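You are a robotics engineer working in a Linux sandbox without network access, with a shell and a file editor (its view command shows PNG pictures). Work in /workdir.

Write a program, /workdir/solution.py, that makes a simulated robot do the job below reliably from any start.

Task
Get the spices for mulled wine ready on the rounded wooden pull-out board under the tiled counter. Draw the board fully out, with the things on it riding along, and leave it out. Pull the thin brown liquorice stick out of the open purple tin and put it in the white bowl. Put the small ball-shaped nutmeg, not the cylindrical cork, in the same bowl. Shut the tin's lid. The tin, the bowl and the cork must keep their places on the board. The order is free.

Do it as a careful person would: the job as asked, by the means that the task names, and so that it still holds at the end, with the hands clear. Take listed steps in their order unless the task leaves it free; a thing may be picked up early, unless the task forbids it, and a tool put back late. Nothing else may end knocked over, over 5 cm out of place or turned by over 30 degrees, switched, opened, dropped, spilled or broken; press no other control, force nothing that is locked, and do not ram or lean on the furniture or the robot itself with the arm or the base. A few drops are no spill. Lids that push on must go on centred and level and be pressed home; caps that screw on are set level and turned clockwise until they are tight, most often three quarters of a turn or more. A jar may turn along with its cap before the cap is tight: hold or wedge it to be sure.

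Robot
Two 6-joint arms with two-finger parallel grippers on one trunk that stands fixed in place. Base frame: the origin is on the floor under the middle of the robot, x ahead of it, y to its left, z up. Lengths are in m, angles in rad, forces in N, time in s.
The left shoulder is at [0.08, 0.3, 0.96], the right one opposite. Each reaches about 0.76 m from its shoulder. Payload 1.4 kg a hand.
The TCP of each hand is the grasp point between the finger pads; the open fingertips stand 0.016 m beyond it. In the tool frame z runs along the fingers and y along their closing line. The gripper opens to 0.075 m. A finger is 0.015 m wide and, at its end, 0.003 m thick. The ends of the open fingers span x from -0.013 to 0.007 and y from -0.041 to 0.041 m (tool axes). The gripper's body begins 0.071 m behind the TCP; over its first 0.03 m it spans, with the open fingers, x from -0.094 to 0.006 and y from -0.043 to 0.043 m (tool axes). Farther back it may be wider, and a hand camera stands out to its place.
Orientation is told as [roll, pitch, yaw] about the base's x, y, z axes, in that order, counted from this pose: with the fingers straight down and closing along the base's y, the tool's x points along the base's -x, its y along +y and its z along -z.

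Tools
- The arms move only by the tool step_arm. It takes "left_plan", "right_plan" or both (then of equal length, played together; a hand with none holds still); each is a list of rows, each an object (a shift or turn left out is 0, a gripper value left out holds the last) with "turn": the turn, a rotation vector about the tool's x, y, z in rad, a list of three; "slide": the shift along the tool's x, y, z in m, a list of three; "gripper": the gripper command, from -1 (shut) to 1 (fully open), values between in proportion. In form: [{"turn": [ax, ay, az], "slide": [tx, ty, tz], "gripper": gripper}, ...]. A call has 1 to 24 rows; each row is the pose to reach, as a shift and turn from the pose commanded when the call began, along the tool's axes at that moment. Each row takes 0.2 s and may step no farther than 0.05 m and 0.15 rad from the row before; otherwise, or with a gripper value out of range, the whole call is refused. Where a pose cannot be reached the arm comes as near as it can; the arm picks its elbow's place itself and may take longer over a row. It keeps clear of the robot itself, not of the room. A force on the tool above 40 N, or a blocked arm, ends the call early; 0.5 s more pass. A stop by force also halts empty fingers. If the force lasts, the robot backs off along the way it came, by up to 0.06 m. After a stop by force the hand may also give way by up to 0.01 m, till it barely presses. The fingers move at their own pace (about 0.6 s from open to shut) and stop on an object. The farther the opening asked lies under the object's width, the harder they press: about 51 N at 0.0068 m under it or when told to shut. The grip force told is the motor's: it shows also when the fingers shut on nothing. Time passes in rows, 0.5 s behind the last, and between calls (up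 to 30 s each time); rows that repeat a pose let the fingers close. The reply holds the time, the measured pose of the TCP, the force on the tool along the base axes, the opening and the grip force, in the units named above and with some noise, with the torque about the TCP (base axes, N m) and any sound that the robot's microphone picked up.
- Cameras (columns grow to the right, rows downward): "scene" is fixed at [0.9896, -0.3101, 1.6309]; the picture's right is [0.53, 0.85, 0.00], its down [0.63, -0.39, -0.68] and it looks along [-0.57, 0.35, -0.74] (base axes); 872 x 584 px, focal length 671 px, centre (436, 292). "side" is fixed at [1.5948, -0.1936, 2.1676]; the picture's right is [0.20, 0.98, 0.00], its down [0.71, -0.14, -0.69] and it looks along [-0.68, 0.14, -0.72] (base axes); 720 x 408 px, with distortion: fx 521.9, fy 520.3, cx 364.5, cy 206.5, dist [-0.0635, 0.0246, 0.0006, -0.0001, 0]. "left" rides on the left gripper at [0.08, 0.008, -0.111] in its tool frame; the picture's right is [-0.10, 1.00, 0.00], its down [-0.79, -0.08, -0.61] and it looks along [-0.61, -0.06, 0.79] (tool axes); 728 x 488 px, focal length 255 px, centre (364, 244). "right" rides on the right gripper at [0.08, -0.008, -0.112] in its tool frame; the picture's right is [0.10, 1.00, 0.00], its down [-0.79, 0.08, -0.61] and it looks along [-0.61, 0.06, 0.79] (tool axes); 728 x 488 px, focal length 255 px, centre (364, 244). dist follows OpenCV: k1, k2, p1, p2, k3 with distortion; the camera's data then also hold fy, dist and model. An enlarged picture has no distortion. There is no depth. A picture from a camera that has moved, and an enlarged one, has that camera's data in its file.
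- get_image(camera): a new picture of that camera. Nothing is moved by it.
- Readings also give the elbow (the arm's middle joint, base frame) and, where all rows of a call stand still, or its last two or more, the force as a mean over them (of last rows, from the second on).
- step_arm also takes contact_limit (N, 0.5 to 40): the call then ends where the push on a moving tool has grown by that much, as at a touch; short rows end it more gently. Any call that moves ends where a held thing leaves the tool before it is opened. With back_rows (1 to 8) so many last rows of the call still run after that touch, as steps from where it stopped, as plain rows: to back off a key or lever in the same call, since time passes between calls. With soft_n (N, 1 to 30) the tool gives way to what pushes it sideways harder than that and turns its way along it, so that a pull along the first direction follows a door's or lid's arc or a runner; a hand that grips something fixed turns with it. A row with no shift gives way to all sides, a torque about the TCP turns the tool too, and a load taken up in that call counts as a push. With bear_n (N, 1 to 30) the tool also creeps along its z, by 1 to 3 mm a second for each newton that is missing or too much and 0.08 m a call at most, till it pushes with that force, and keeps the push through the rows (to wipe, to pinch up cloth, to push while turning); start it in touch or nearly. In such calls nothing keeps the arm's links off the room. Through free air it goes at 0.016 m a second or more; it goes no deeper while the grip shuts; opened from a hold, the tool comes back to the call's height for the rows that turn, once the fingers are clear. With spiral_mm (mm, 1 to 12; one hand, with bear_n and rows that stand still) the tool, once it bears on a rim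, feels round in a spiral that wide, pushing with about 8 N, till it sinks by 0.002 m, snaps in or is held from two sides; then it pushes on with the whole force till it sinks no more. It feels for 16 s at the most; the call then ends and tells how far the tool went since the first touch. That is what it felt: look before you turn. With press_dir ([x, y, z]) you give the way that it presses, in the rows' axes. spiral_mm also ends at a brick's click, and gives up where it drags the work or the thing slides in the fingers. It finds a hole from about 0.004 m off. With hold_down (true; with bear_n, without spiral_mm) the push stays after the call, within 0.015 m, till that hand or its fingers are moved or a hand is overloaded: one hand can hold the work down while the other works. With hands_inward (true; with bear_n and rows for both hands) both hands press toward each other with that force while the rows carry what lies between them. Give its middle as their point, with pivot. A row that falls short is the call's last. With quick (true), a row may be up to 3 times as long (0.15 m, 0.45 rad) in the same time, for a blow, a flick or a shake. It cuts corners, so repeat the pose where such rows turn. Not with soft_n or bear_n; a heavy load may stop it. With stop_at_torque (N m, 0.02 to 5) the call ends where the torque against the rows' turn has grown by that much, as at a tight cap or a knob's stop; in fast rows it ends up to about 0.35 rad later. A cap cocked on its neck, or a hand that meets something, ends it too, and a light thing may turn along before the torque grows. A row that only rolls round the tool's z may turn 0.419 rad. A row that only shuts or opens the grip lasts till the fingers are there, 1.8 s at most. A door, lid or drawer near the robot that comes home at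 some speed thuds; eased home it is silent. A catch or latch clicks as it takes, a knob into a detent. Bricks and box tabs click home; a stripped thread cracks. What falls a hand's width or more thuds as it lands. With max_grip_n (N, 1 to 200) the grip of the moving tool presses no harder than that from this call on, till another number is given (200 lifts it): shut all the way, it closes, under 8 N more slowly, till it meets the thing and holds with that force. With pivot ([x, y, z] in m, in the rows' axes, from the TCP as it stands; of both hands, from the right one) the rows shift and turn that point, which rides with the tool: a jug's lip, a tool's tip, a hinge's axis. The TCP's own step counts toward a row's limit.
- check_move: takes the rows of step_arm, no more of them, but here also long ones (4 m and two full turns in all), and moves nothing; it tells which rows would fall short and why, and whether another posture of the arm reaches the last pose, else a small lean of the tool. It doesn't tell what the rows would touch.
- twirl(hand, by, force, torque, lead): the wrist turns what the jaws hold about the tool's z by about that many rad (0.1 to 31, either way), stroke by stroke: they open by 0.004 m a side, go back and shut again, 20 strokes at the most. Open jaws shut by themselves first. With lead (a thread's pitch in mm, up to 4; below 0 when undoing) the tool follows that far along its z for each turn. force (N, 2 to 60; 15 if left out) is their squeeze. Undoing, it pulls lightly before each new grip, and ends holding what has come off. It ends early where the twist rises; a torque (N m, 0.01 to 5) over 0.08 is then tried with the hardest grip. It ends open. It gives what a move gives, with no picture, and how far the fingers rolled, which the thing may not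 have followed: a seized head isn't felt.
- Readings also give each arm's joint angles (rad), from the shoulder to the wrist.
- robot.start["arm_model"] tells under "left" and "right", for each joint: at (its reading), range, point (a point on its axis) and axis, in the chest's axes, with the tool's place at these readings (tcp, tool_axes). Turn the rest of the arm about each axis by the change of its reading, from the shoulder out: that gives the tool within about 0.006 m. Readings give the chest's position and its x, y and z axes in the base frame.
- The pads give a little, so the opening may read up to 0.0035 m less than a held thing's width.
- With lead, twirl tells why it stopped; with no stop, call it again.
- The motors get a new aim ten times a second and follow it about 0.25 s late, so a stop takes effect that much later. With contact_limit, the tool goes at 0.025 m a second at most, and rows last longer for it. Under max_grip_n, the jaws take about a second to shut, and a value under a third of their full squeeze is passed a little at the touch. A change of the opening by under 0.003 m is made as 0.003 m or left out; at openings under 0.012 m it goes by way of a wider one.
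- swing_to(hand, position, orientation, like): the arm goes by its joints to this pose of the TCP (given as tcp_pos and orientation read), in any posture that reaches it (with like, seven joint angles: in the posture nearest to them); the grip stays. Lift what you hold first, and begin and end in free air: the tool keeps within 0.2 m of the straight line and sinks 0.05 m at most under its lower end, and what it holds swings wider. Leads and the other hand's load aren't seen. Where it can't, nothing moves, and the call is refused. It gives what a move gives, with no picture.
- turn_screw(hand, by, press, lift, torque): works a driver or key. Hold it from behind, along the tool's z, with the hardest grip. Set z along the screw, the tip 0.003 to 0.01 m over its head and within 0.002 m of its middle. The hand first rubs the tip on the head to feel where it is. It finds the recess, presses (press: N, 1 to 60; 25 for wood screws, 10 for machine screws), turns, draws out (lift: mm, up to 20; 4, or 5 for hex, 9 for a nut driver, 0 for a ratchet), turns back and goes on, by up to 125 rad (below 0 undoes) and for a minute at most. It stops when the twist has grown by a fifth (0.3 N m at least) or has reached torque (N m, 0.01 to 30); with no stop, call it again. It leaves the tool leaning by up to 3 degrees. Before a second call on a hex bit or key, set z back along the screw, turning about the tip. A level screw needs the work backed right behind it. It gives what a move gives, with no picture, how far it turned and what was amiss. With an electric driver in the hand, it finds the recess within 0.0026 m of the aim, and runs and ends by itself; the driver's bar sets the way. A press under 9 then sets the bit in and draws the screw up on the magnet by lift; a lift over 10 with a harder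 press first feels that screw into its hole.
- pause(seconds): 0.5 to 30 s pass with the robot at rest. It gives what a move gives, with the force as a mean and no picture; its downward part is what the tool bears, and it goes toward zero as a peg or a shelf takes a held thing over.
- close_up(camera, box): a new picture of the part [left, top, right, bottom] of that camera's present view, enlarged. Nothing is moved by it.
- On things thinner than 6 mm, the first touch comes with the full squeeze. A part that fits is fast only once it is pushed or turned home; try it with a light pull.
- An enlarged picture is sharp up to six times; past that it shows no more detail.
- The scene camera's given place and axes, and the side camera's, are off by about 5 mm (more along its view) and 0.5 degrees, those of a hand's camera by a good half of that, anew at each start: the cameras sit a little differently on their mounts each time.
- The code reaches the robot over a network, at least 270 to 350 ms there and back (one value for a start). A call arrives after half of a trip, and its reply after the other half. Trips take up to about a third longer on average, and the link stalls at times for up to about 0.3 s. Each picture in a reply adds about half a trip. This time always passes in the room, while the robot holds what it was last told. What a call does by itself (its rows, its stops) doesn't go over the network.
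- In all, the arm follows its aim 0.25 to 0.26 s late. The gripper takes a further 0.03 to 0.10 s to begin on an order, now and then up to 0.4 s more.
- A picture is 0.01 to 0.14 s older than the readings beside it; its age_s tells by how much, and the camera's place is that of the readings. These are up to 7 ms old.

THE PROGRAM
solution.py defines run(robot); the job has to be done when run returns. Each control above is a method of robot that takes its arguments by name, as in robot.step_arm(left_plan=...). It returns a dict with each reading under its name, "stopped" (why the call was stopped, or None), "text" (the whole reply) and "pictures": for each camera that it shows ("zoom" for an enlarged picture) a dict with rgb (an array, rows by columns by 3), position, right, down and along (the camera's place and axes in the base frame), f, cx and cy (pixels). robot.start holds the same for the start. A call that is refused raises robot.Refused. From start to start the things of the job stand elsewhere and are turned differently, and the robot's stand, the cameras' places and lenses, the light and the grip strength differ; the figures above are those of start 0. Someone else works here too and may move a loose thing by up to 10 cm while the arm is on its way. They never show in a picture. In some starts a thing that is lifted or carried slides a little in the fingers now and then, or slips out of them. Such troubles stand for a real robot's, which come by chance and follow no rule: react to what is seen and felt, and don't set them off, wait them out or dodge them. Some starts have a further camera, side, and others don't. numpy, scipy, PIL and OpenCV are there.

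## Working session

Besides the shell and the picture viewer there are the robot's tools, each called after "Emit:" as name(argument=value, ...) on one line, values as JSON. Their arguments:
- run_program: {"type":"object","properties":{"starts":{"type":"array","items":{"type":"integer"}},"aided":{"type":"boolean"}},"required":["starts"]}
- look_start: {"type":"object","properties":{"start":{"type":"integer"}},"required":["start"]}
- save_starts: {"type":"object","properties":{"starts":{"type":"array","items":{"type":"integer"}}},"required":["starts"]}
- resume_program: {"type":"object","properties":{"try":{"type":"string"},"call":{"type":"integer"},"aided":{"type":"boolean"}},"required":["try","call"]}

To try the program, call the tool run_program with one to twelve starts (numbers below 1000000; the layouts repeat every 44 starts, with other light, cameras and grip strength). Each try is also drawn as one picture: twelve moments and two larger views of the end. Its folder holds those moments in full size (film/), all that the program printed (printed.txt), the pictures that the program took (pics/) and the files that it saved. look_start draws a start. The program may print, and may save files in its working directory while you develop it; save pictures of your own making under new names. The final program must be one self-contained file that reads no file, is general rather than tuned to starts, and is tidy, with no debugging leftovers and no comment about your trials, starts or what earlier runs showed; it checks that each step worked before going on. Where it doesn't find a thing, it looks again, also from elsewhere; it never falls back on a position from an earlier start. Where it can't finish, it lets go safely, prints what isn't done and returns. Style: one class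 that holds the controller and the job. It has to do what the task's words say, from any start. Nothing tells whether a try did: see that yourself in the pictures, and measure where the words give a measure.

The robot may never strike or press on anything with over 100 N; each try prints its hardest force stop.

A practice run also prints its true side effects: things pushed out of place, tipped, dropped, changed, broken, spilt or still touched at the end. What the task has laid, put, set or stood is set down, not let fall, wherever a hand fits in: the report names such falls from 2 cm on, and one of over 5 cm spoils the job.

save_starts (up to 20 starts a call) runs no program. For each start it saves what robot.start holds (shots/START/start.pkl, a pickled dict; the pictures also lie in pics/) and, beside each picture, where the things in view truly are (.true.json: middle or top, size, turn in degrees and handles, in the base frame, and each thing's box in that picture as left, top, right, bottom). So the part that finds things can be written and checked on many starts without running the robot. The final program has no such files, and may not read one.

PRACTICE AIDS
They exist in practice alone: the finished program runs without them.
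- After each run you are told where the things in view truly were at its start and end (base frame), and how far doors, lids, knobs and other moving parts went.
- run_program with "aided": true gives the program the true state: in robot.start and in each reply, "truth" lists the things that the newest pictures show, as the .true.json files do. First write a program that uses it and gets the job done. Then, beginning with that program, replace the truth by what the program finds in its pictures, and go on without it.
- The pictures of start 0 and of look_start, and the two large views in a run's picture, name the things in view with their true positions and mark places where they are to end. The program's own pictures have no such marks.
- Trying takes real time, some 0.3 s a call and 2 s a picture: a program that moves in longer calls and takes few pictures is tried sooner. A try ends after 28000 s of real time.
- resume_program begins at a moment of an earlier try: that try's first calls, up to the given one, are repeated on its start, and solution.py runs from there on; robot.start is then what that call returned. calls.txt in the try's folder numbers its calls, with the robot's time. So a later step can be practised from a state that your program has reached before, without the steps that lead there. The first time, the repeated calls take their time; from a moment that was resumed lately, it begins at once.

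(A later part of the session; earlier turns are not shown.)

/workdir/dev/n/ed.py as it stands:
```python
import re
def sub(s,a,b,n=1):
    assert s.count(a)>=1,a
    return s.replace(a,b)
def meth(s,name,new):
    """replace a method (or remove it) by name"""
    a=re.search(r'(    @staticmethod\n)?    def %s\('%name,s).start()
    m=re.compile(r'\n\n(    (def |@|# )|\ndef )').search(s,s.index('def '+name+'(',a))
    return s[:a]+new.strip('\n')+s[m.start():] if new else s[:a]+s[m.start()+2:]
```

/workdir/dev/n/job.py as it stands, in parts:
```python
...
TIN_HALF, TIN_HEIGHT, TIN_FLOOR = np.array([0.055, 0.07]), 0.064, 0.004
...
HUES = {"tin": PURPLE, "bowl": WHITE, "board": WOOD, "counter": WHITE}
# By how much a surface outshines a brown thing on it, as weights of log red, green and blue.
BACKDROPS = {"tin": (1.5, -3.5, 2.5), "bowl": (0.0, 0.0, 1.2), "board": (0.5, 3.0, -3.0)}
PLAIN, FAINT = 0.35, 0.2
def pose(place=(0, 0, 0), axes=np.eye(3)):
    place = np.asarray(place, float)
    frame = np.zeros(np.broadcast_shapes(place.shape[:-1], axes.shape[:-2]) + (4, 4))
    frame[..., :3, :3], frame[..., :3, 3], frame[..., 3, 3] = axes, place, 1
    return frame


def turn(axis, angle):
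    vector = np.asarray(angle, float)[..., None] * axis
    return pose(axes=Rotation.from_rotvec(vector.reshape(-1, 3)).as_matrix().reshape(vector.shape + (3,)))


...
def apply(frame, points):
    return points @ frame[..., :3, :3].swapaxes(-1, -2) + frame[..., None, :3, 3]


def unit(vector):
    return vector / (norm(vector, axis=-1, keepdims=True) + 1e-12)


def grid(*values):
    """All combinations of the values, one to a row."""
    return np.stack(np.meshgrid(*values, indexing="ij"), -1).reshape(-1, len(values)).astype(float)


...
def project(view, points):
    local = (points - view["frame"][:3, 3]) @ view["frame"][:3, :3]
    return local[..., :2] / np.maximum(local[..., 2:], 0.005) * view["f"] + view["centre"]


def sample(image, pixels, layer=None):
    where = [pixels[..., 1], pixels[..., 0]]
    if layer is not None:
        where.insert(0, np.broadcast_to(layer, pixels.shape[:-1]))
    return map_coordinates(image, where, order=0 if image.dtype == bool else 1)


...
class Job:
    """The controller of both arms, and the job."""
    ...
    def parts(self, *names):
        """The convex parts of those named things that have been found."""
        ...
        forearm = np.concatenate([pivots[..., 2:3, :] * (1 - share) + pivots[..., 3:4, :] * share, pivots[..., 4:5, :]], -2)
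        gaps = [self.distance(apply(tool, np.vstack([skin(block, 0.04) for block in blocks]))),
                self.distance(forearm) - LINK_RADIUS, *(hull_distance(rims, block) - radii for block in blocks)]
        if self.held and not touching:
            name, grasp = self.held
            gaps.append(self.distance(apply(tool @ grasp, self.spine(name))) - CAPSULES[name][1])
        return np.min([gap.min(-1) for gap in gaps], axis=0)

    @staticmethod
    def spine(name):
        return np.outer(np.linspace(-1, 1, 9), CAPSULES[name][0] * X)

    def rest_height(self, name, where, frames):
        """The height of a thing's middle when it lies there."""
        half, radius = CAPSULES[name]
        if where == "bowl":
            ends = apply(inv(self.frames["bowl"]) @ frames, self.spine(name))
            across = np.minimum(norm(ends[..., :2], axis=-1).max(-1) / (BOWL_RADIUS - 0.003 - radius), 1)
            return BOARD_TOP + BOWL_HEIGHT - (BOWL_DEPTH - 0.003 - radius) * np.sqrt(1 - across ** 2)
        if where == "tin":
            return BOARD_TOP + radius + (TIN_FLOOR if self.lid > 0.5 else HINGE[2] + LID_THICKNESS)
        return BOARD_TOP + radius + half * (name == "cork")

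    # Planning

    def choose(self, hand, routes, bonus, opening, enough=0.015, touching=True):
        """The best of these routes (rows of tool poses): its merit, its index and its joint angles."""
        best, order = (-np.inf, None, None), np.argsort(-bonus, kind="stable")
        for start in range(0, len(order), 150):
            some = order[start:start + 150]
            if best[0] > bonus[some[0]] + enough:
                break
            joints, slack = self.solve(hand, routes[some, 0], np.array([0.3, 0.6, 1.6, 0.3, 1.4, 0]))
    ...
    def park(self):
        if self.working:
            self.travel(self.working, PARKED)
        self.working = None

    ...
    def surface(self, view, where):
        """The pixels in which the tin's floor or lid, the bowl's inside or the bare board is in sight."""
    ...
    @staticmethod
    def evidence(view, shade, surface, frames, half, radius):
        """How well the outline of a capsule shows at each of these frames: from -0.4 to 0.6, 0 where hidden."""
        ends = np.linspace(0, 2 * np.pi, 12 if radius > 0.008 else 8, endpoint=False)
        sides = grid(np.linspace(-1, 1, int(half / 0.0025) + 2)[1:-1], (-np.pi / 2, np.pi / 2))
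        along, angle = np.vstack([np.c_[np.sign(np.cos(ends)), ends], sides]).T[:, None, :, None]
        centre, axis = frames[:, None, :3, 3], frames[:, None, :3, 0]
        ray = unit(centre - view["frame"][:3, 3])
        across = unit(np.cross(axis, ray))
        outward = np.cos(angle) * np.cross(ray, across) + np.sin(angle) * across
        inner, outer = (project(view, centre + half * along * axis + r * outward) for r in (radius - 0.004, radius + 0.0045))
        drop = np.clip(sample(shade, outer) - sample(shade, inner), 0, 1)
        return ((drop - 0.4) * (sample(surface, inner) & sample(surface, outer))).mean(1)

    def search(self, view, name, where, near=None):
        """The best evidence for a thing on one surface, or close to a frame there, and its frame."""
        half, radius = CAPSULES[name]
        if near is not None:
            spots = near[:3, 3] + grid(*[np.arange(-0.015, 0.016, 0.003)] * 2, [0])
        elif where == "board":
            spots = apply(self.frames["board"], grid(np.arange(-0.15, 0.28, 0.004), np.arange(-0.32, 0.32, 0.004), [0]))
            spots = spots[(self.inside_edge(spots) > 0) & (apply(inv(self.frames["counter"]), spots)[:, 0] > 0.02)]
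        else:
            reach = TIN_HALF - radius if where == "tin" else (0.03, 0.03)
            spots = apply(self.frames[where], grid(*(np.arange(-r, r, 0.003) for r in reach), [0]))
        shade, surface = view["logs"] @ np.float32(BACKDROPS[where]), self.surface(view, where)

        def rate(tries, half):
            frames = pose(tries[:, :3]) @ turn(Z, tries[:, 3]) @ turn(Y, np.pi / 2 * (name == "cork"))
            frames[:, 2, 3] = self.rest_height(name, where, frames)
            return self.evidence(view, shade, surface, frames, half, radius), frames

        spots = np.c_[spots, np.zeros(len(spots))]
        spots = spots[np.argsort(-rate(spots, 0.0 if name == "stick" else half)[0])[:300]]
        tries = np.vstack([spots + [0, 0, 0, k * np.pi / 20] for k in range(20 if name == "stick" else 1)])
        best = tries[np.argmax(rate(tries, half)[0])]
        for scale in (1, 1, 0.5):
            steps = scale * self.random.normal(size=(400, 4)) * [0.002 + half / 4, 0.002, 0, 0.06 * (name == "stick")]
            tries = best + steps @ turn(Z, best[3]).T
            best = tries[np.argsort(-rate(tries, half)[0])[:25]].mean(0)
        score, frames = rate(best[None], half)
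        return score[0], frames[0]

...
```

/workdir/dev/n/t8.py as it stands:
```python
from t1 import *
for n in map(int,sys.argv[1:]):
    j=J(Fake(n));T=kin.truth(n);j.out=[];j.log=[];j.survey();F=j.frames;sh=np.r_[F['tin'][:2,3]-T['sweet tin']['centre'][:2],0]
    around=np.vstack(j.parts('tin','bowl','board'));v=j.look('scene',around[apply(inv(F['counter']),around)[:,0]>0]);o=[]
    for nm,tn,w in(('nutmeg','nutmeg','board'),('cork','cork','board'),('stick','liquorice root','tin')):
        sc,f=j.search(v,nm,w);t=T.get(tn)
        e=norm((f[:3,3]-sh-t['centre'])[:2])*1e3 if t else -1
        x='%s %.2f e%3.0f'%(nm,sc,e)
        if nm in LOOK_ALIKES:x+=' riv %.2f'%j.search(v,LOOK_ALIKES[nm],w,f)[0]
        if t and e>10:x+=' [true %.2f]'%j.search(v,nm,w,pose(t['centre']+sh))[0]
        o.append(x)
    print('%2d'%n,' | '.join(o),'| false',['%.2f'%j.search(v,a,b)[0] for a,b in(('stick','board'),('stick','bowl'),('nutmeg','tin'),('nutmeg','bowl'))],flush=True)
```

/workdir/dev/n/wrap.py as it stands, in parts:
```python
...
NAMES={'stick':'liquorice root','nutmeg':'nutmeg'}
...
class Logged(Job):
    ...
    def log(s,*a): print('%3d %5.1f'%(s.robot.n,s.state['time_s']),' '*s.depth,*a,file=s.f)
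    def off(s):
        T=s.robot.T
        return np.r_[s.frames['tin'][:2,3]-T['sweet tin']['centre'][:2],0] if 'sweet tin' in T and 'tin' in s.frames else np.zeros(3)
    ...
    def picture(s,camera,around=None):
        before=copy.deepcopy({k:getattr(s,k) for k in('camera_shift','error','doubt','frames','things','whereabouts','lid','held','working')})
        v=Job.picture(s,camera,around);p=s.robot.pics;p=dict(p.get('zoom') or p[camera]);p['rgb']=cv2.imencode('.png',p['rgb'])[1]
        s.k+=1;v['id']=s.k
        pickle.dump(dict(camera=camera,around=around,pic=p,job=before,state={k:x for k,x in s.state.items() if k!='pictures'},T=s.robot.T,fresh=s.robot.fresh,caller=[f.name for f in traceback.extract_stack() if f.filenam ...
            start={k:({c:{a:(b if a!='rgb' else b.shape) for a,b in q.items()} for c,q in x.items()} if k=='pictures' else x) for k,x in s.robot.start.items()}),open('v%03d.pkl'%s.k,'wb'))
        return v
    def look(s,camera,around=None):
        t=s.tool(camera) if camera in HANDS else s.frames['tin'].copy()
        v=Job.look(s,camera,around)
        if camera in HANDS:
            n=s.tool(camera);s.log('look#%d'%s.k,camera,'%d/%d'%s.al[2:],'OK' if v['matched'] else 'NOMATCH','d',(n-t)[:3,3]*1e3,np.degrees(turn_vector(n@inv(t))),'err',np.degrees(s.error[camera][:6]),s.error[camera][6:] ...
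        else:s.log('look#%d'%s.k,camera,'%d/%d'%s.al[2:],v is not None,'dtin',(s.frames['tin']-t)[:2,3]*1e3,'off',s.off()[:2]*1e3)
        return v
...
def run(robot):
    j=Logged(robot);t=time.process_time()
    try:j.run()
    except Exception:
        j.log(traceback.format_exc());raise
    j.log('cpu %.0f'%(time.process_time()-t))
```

View /workdir/dev/a.png

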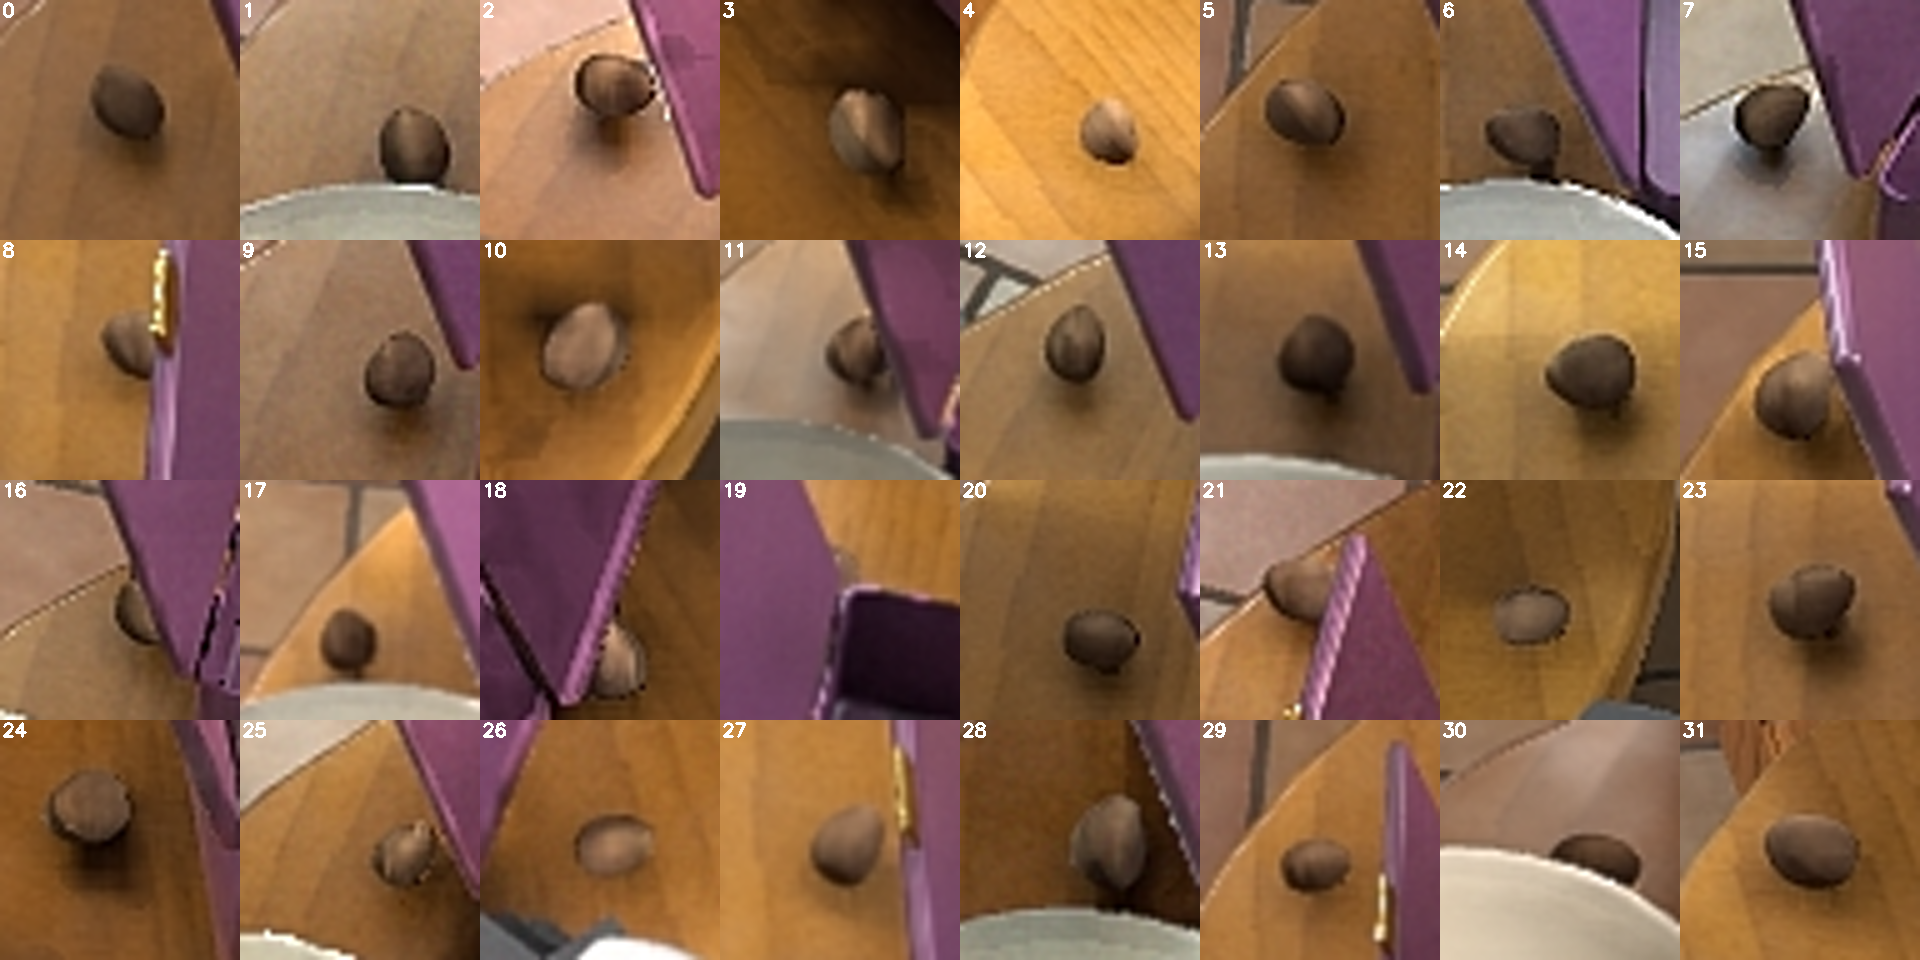

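```bash
cd /workdir/dev/n; export OMP_NUM_THREADS=1 OPENBLAS_NUM_THREADS=1; python3 - <<'E'
from ed import *
s=open('job.py').read()
s=meth(s,'evidence','''
    @staticmethod
    def evidence(view, shades, surface, frames, half, radius):
        """How well the outline of a capsule shows at each of these frames: from -0.4 to 0.6, 0 where hidden."""
        ends = (np.arange(12 if radius > 0.008 else 4) + 0.5) * np.pi / (6 if radius > 0.008 else 2)
        sides = grid(np.linspace(-1, 1, int(half / 0.0025) + 2)[1:-1], (-np.pi / 2, np.pi / 2))
        along, angle = np.vstack([np.c_[np.sign(np.cos(ends)), ends], sides]).T[:, None, :, None]
        centre, axis = frames[:, None, :3, 3], frames[:, None, :3, 0]
        ray = unit(centre - view["frame"][:3, 3])
        across = unit(np.cross(axis, ray))
        outward = np.cos(angle) * np.cross(ray, across) + np.sin(angle) * across
        inner, outer = (project(view, centre + half * along * axis + (radius + r) * outward) for r in (-0.005, 0.005))
        pixels = np.linspace(inner, outer, 6)
        profiles = np.array([sample(shade, pixels) for shade in shades])
        steps = np.clip(profiles[:, 2:] - profiles[:, :-2], 0, 1).max(0) * np.array([0.85, 1, 1, 0.85])[:, None, None]
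        return ((steps.max(0) - 0.4) * sample(surface, pixels[[0, -2]]).all(0)).mean(1)
''')
s=sub(s,'''        shade, surface = view["logs"] @ np.float32(BACKDROPS[where]), self.surface(view, where)''','''        shades, surface = [view["logs"] @ np.float32(cue) for cue in BACKDROPS[where]], self.surface(view, where)''')
s=sub(s,'self.evidence(view, shade, surface','self.evidence(view, shades, surface')
s=sub(s,'''# By how much a surface outshines a brown thing on it, as weights of log red, green and blue.
BACKDROPS = {"tin": (1.5, -3.5, 2.5), "bowl": (0.0, 0.0, 1.2), "board": (0.5, 3.0, -3.0)}''','''# The ways in which a surface may outshine a brown thing on it, as weights of log red, green and blue.
BACKDROPS = {"tin": [(1.5, -5, 4)], "bowl": [(0, 0, 1.5)], "board": [(3, 0, 0), (1, 4, -5)]}''')
open('job.py','w').write(s)
E
(python3 t8.py $(seq 0 15) > o1.txt 2>&1 &  python3 t8.py $(seq 16 31) > o2.txt 2>&1; wait); cat o1.txt o2.txt | tr -d "'"
```

```text
 0 nutmeg 0.58 e272 riv 0.43 [true 0.54] | cork 0.42 e -1 riv 0.59 | stick 0.51 e  6 | false [0.60, -0.12, 0.24, -0.35]
 1 nutmeg 0.35 e  2 riv 0.27 | cork 0.27 e -1 riv 0.25 | stick 0.56 e  6 | false [0.29, -0.05, 0.15, -0.34]
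 2 nutmeg 0.59 e285 riv 0.60 [true 0.52] | cork 0.60 e  3 riv 0.59 | stick 0.56 e  5 | false [0.30, -0.04, 0.18, -0.35]
 3 nutmeg 0.60 e  1 riv 0.42 | cork 0.49 e -1 riv 0.50 | stick 0.29 e  6 | false [0.41, -0.12, 0.20, -0.31]
 4 nutmeg 0.60 e  1 riv 0.28 | cork 0.58 e -1 riv 0.55 | stick 0.14 e  8 | false [0.30, -0.16, 0.19, -0.18]
 5 nutmeg 0.60 e  3 riv 0.30 | cork 0.53 e 18 riv 0.58 [true 0.53] | stick 0.50 e  2 | false [0.29, -0.08, 0.24, -0.30]
 6 nutmeg 0.58 e259 riv 0.45 [true 0.36] | cork 0.45 e -1 riv 0.59 | stick 0.50 e  5 | false [0.34, -0.06, 0.35, -0.35]
 7 nutmeg 0.59 e283 riv 0.59 [true 0.38] | cork 0.59 e -1 riv 0.55 | stick 0.46 e  4 | false [0.29, -0.05, 0.16, -0.30]
 8 nutmeg 0.36 e379 riv 0.25 [true 0.35] | cork 0.26 e -1 riv 0.36 | stick 0.51 e  2 | false [0.52, -0.03, 0.36, -0.32]
 9 nutmeg 0.60 e229 riv 0.56 [true 0.55] | cork 0.57 e -1 riv 0.60 | stick 0.53 e  8 | false [0.39, -0.05, 0.15, -0.34]
10 nutmeg 0.60 e  2 riv 0.40 | cork 0.47 e  1 riv 0.34 | stick 0.52 e  2 | false [0.29, -0.02, 0.33, 0.00]
11 nutmeg 0.57 e306 riv 0.59 [true 0.45] | cork 0.59 e  4 riv 0.56 | stick 0.39 e 15 [true 0.38] | false [0.31, -0.20, 0.11, -0.20]
12 nutmeg 0.60 e253 riv 0.58 [true 0.55] | cork 0.58 e -1 riv 0.60 | stick 0.56 e  1 | false [0.48, -0.08, 0.16, -0.34]
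13 nutmeg 0.60 e  8 riv 0.32 | cork 0.54 e -1 riv 0.55 | stick 0.37 e 15 [true 0.36] | false [0.25, -0.27, 0.33, -0.23]
14 nutmeg 0.60 e  2 riv 0.48 | cork 0.48 e -1 riv 0.60 | stick 0.53 e  7 | false [0.55, -0.04, 0.36, -0.36]
15 nutmeg 0.41 e  8 riv 0.22 | cork 0.26 e100 riv 0.29 [true 0.09] | stick 0.52 e  5 | false [0.49, -0.05, 0.27, -0.35]
16 nutmeg 0.60 e282 riv 0.60 [true 0.35] | cork 0.59 e  5 riv 0.59 | stick 0.44 e  2 | false [0.33, -0.09, 0.15, -0.31]
17 nutmeg 0.59 e282 riv 0.59 [true 0.45] | cork 0.59 e -1 riv 0.59 | stick 0.35 e 17 [true 0.35] | false [0.23, -0.05, 0.12, -0.23]
18 nutmeg 0.51 e315 riv 0.55 [true 0.30] | cork 0.59 e -1 riv 0.46 | stick 0.56 e  8 | false [0.31, -0.00, 0.23, 0.00]
19 nutmeg 0.57 e379 riv 0.45 [true 0.07] | cork 0.43 e -1 riv 0.57 | stick 0.48 e  5 | false [0.19, -0.06, 0.14, -0.31]
20 nutmeg 0.55 e  4 riv 0.39 | cork 0.44 e -1 riv 0.56 | stick 0.54 e  4 | false [0.57, -0.07, 0.23, -0.34]
21 nutmeg 0.54 e422 riv 0.51 [true 0.15] | cork 0.51 e -1 riv 0.54 | stick 0.48 e  1 | false [0.41, -0.08, 0.46, -0.29]
22 nutmeg 0.60 e  7 riv 0.33 | cork 0.53 e -1 riv 0.36 | stick 0.52 e  5 | false [0.19, 0.02, 0.23, 0.02]
23 nutmeg 0.54 e  8 riv 0.40 | cork 0.41 e -1 riv 0.54 | stick 0.55 e  6 | false [0.37, -0.07, 0.28, -0.31]
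24 nutmeg 0.60 e  5 riv 0.54 | cork 0.55 e -1 riv 0.60 | stick 0.38 e  4 | false [0.30, -0.08, 0.22, -0.26]
25 nutmeg 0.60 e234 riv 0.59 [true 0.46] | cork 0.60 e -1 riv 0.60 | stick 0.54 e  2 | false [0.29, -0.07, 0.17, -0.33]
26 nutmeg 0.59 e  4 riv 0.35 | cork 0.55 e -1 riv 0.44 | stick 0.49 e  6 | false [0.28, 0.00, 0.17, 0.00]
27 nutmeg 0.53 e  5 riv 0.26 | cork 0.36 e -1 riv 0.51 | stick 0.47 e  3 | false [0.49, -0.05, 0.29, -0.30]
28 nutmeg 0.60 e  2 riv 0.41 | cork 0.42 e256 riv 0.60 [true 0.41] | stick 0.50 e  8 | false [0.39, -0.05, 0.46, -0.24]
29 nutmeg 0.58 e  3 riv 0.28 | cork 0.39 e -1 riv 0.59 | stick 0.43 e  5 | false [0.28, -0.05, 0.26, -0.31]
30 nutmeg 0.59 e230 riv 0.60 [true 0.31] | cork 0.59 e -1 riv 0.60 | stick 0.48 e 10 | false [0.29, -0.24, 0.13, -0.25]
31 nutmeg 0.60 e  1 riv 0.29 | cork 0.29 e -1 riv 0.60 | stick 0.47 e  7 | false [0.27, -0.23, 0.24, -0.22]
```

```bash
cd /workdir/dev/n; cat >> wrap.py <<'E'

class Assisted(Logged):
    """practice only: wrong detections are replaced by the truth; extra pictures are taken"""
    def true(s,name):
        tn=NAMES.get(name,name)
        if tn not in s.robot.fresh: return None
        t=s.robot.T[tn];f=pose(np.array(t['centre'])+s.off())
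        f=f@turn(Z,np.radians(t['yaw'])) if name=='stick' else f@turn(Y,np.pi/2*(name=='cork'))
        p=f[:3,3];w='bowl' if norm((p-s.frames['bowl'][:3,3])[:2])<.055 else 'tin' if (np.abs((inv(s.frames['tin'])@f)[:2,3])<TIN_HALF).all() else 'board'
        return f,w
    def spot(s,name,cameras):
        for c in cameras:
            r=Job.spot(s,name,[c]);t=s.true(name)
            if t is None:
                if r and name!='stick' and s.whereabouts[name]=='board': s.log('FALSE?',name);del s.things[name]
                elif r: return r
                continue
            if r and norm((inv(t[0])@s.things[name])[:3,3]*[.4 if name=='stick' else 1,1,.3])<(.03 if t[1]=='bowl' else .014) and s.whereabouts[name]==t[1]: return r
            s.log('ASSIST',name,'found' if r else 'missed')
            s.things[name],s.whereabouts[name]=t;return True
        return False
    def draw_board(s):
        r=Logged.draw_board(s)
        if r:
            s.park();around=np.vstack(s.parts('tin','bowl','board'))
            for c in s.fixed_cameras: s.look(c,around[apply(inv(s.frames['counter']),around)[:,0]>0])
            for n in('nutmeg','cork'):
                if n in s.robot.T:
                    for c in s.fixed_cameras: s.picture(c,np.array([s.robot.T[n]['centre']])+s.off())
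        return r
def run_assisted(robot):
    j=Assisted(robot);t=time.process_time()
    try:j.run()
    except Exception:
        j.log(traceback.format_exc());raise
    j.log('cpu %.0f'%(time.process_time()-t))
E
cat > /workdir/solution.py <<'E'
import sys; sys.path.insert(0, '/workdir/dev/n')
from wrap import run_assisted as run
E
```

```text
(no output)
```

Emit:
run_program(starts=[1,2,7,9,18,22], aided=true)

```text
start 1: the program ran to its end; ended at 237 s after 142 calls; force stops 0; side effects: none; picture: runs/013_start1/film.png
truly, at the start (base frame, m): pull-out board middle [0.869, 0.215, 0.786], slid to 0.05 (shut 0.0, open 0.2); liquorice root middle [0.677, 0.122, 0.809], turned -45.0 degrees; soup bowl middle [0.716, -0.037, 0.83], turned -45.0 degrees; nutmeg middle [0.61, 0.026, 0.809], turned -13.0 degrees; sweet tin lid middle [0.626, 0.07, 0.918], turned to 110.0 degrees (shut 0.0, open 110.0); sweet tin middle [0.681, 0.125, 0.832], turned 135.0 degrees
truly, at the end (base frame, m): pull-out board middle [0.763, 0.109, 0.786], slid to 0.2 (shut 0.0, open 0.2); liquorice root middle [0.613, -0.139, 0.816], turned -110.0 degrees; soup bowl middle [0.61, -0.144, 0.83], turned -45.0 degrees; nutmeg middle [0.632, -0.144, 0.813], turned -10.0 degrees; sweet tin lid middle [0.576, 0.02, 0.868], turned to 0.1 degrees (shut 0.0, open 110.0); spark button middle [0.262, 0.877, 0.916], slid to -0.0 (shut 0.0, open 0.004)
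truly, parts that move: pull-out board slides from 0 (shut) to 200 (open) mm: 50 at the start, 50 to 200 on the way, 200 at the end; sweet tin lid turns from 0 (shut) to 110 (open) degrees: 110 at the start, 0.1 to 110 on the way, 0.1 at the end; spark button slides from 0 (shut) to 4 (open) mm: -0 at the start, -0 to -0 on the way, -0 at the end
Done.

start 2: the program ran to its end; ended at 194 s after 118 calls; force stops 0; side effects: none; picture: runs/013_start2/film.png
truly, at the start (base frame, m): pull-out board middle [0.799, 0.215, 0.786], slid to 0.05 (shut 0.0, open 0.2); liquorice root middle [0.537, 0.191, 0.809], turned -45.0 degrees; soup bowl middle [0.6, -0.006, 0.83], turned -34.0 degrees; nutmeg middle [0.463, 0.105, 0.809], turned 59.0 degrees; sweet tin lid middle [0.486, 0.14, 0.918], turned to 110.0 degrees (shut 0.0, open 110.0); sweet tin middle [0.541, 0.194, 0.832], turned 135.0 degrees; cork middle [0.732, 0.032, 0.821], turned -45.0 degrees
truly, at the end (base frame, m): pull-out board middle [0.693, 0.109, 0.786], slid to 0.2 (shut 0.0, open 0.2); liquorice root middle [0.489, -0.113, 0.817], turned -35.0 degrees; soup bowl middle [0.496, -0.112, 0.83], turned -36.0 degrees; nutmeg middle [0.51, -0.104, 0.813], turned 45.0 degrees; sweet tin lid middle [0.437, 0.09, 0.868], turned to -0.0 degrees (shut 0.0, open 110.0); sweet tin middle [0.437, 0.089, 0.832], turned 135.0 degrees; spark button middle [0.191, 0.877, 0.916], slid to -0.0 (shut 0.0, open 0.004)
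truly, parts that move: pull-out board slides from 0 (shut) to 200 (open) mm: 50 at the start, 50 to 200 on the way, 200 at the end; sweet tin lid turns from 0 (shut) to 110 (open) degrees: 110 at the start, -0 to 110 on the way, -0 at the end; spark button slides from 0 (shut) to 4 (open) mm: -0 at the start, -0 to -0 on the way, -0 at the end
Done.

start 7: the program ran to its end; ended at 281 s after 166 calls; force stops 0; side effects: none; picture: runs/013_start7/film.png
truly, at the start (base frame, m): pull-out board middle [0.905, 0.179, 0.786], slid to 0.05 (shut 0.0, open 0.2); liquorice root middle [0.625, 0.174, 0.809], turned -45.0 degrees; soup bowl middle [0.732, -0.069, 0.83], turned 46.0 degrees; nutmeg middle [0.556, 0.094, 0.809], turned 109.0 degrees; sweet tin lid middle [0.574, 0.123, 0.918], turned to 110.0 degrees (shut 0.0, open 110.0); sweet tin middle [0.629, 0.177, 0.832], turned 135.0 degrees
truly, at the end (base frame, m): pull-out board middle [0.799, 0.073, 0.786], slid to 0.2 (shut 0.0, open 0.2); liquorice root middle [0.621, -0.175, 0.817], turned -25.0 degrees; soup bowl middle [0.626, -0.175, 0.83], turned 46.0 degrees; nutmeg middle [0.656, -0.167, 0.814], turned 86.0 degrees; sweet tin lid middle [0.523, 0.072, 0.868], turned to -0.0 degrees (shut 0.0, open 110.0); spark button middle [0.297, 0.841, 0.916], slid to -0.0 (shut 0.0, open 0.004)
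truly, parts that move: pull-out board slides from 0 (shut) to 200 (open) mm: 50 at the start, 50 to 200 on the way, 200 at the end; sweet tin lid turns from 0 (shut) to 110 (open) degrees: 110 at the start, -0 to 110 on the way, -0 at the end; spark button slides from 0 (shut) to 4 (open) mm: -0 at the start, -0 to -0 on the way, -0 at the end
Done.

start 9: the program ran to its end; ended at 304 s after 172 calls; force stops 0; side effects: none; picture: runs/013_start9/film.png
truly, at the start (base frame, m): pull-out board middle [0.834, 0.179, 0.786], slid to 0.05 (shut 0.0, open 0.2); liquorice root middle [0.569, 0.159, 0.809], turned -45.0 degrees; soup bowl middle [0.641, -0.048, 0.83], turned 41.0 degrees; nutmeg middle [0.535, 0.078, 0.809], turned -46.0 degrees; sweet tin lid middle [0.518, 0.108, 0.918], turned to 110.0 degrees (shut 0.0, open 110.0); sweet tin middle [0.573, 0.163, 0.832], turned 135.0 degrees
truly, at the end (base frame, m): pull-out board middle [0.728, 0.073, 0.786], slid to 0.1999 (shut 0.0, open 0.2); liquorice root middle [0.537, -0.137, 0.82], turned -28.0 degrees; soup bowl middle [0.535, -0.153, 0.83], turned 43.0 degrees; nutmeg middle [0.542, -0.155, 0.813], turned -31.0 degrees; sweet tin lid middle [0.468, 0.057, 0.868], turned to -0.0 degrees (shut 0.0, open 110.0); spark button middle [0.226, 0.841, 0.916], slid to -0.0 (shut 0.0, open 0.004); sweet tin middle [0.467, 0.057, 0.832], turned 135.0 degrees
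truly, parts that move: pull-out board slides from 0 (shut) to 200 (open) mm: 50 at the start, 50 to 200 on the way, 199.9 at the end; sweet tin lid turns from 0 (shut) to 110 (open) degrees: 110 at the start, -0 to 110 on the way, -0 at the end; spark button slides from 0 (shut) to 4 (open) mm: -0 at the start, -0 to -0 on the way, -0 at the end
Done.

start 18: the program ran to its end; ended at 248 s after 148 calls; force stops 0; side effects: none; picture: runs/013_start18/film.png
truly, at the start (base frame, m): pull-out board middle [0.905, 0.038, 0.786], slid to 0.05 (shut 0.0, open 0.2); liquorice root middle [0.712, 0.005, 0.809], turned -45.0 degrees; soup bowl middle [0.771, -0.221, 0.83], turned 158.0 degrees; nutmeg middle [0.642, -0.038, 0.809], turned -29.0 degrees; sweet tin lid middle [0.661, -0.046, 0.918], turned to 110.0 degrees (shut 0.0, open 110.0); spark button middle [0.297, 0.7, 0.916], slid to -0.0 (shut 0.0, open 0.004); sweet tin middle [0.716, 0.008, 0.832], turned 135.0 degrees; fridge door middle [0.339, 0.474, 0.481], turned to 0.0 degrees (shut 0.0, open 100.0)
truly, at the end (base frame, m): pull-out board middle [0.799, -0.068, 0.786], slid to 0.2 (shut 0.0, open 0.2); liquorice root middle [0.67, -0.337, 0.819], turned -1.0 degrees; soup bowl middle [0.665, -0.327, 0.83], turned 158.0 degrees; nutmeg middle [0.664, -0.318, 0.813], turned -67.0 degrees; sweet tin lid middle [0.61, -0.097, 0.868], turned to -0.0 degrees (shut 0.0, open 110.0); spark button middle [0.297, 0.7, 0.916], slid to -0.0 (shut 0.0, open 0.004); small burner knob middle [0.365, 0.768, 0.917], turned to 0.0 degrees (shut 0.0, open 160.0); big burner knob middle [0.414, 0.817, 0.917], turned to 0.0 degrees (shut 0.0, open 160.0)
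truly, parts that move: pull-out board slides from 0 (shut) to 200 (open) mm: 50 at the start, 50 to 200 on the way, 200 at the end; sweet tin lid turns from 0 (shut) to 110 (open) degrees: 110 at the start, -0 to 110 on the way, -0 at the end; spark button slides from 0 (shut) to 4 (open) mm: -0 at the start, -0 to -0 on the way, -0 at the end; fridge door turns from 0 (shut) to 100 (open) degrees: 0 at the start, 0 to 0 on the way, 0 at the end; small burner knob turns from 0 (shut) to 160 (open) degrees: 0 at the start, 0 to 0 on the way, 0 at the end; big burner knob turns from 0 (shut) to 160 (open) degrees: 0 at the start, 0 to 0 on the way, 0 at the end
the left hand can't get there
Done.

start 22: the program ran to its end; ended at 220 s after 137 calls; force stops 0; side effects: none; picture: runs/013_start22/film.png
truly, at the start (base frame, m): pull-out board middle [0.834, 0.109, 0.786], slid to 0.05 (shut 0.0, open 0.2); liquorice root middle [0.636, 0.021, 0.809], turned -45.0 degrees; soup bowl middle [0.675, -0.138, 0.83], turned -45.0 degrees; nutmeg middle [0.501, -0.005, 0.809], turned -136.0 degrees; sweet tin lid middle [0.585, -0.03, 0.918], turned to 110.0 degrees (shut 0.0, open 110.0); sweet tin middle [0.64, 0.025, 0.832], turned 135.0 degrees
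truly, at the end (base frame, m): pull-out board middle [0.728, 0.003, 0.786], slid to 0.2 (shut 0.0, open 0.2); liquorice root middle [0.566, -0.244, 0.817], turned 29.0 degrees; soup bowl middle [0.569, -0.244, 0.83], turned -45.0 degrees; nutmeg middle [0.554, -0.225, 0.813], turned 70.0 degrees; sweet tin lid middle [0.534, -0.081, 0.869], turned to 1.2 degrees (shut 0.0, open 110.0)
truly, parts that move: pull-out board slides from 0 (shut) to 200 (open) mm: 50 at the start, 50 to 200 on the way, 200 at the end; sweet tin lid turns from 0 (shut) to 110 (open) degrees: 110 at the start, 1.2 to 110 on the way, 1.2 at the end; small burner knob turns from 0 (shut) to 160 (open) degrees: 0 at the start, 0 to 0 on the way, 0 at the end
the right hand doesn't hold the stick
Done.
```

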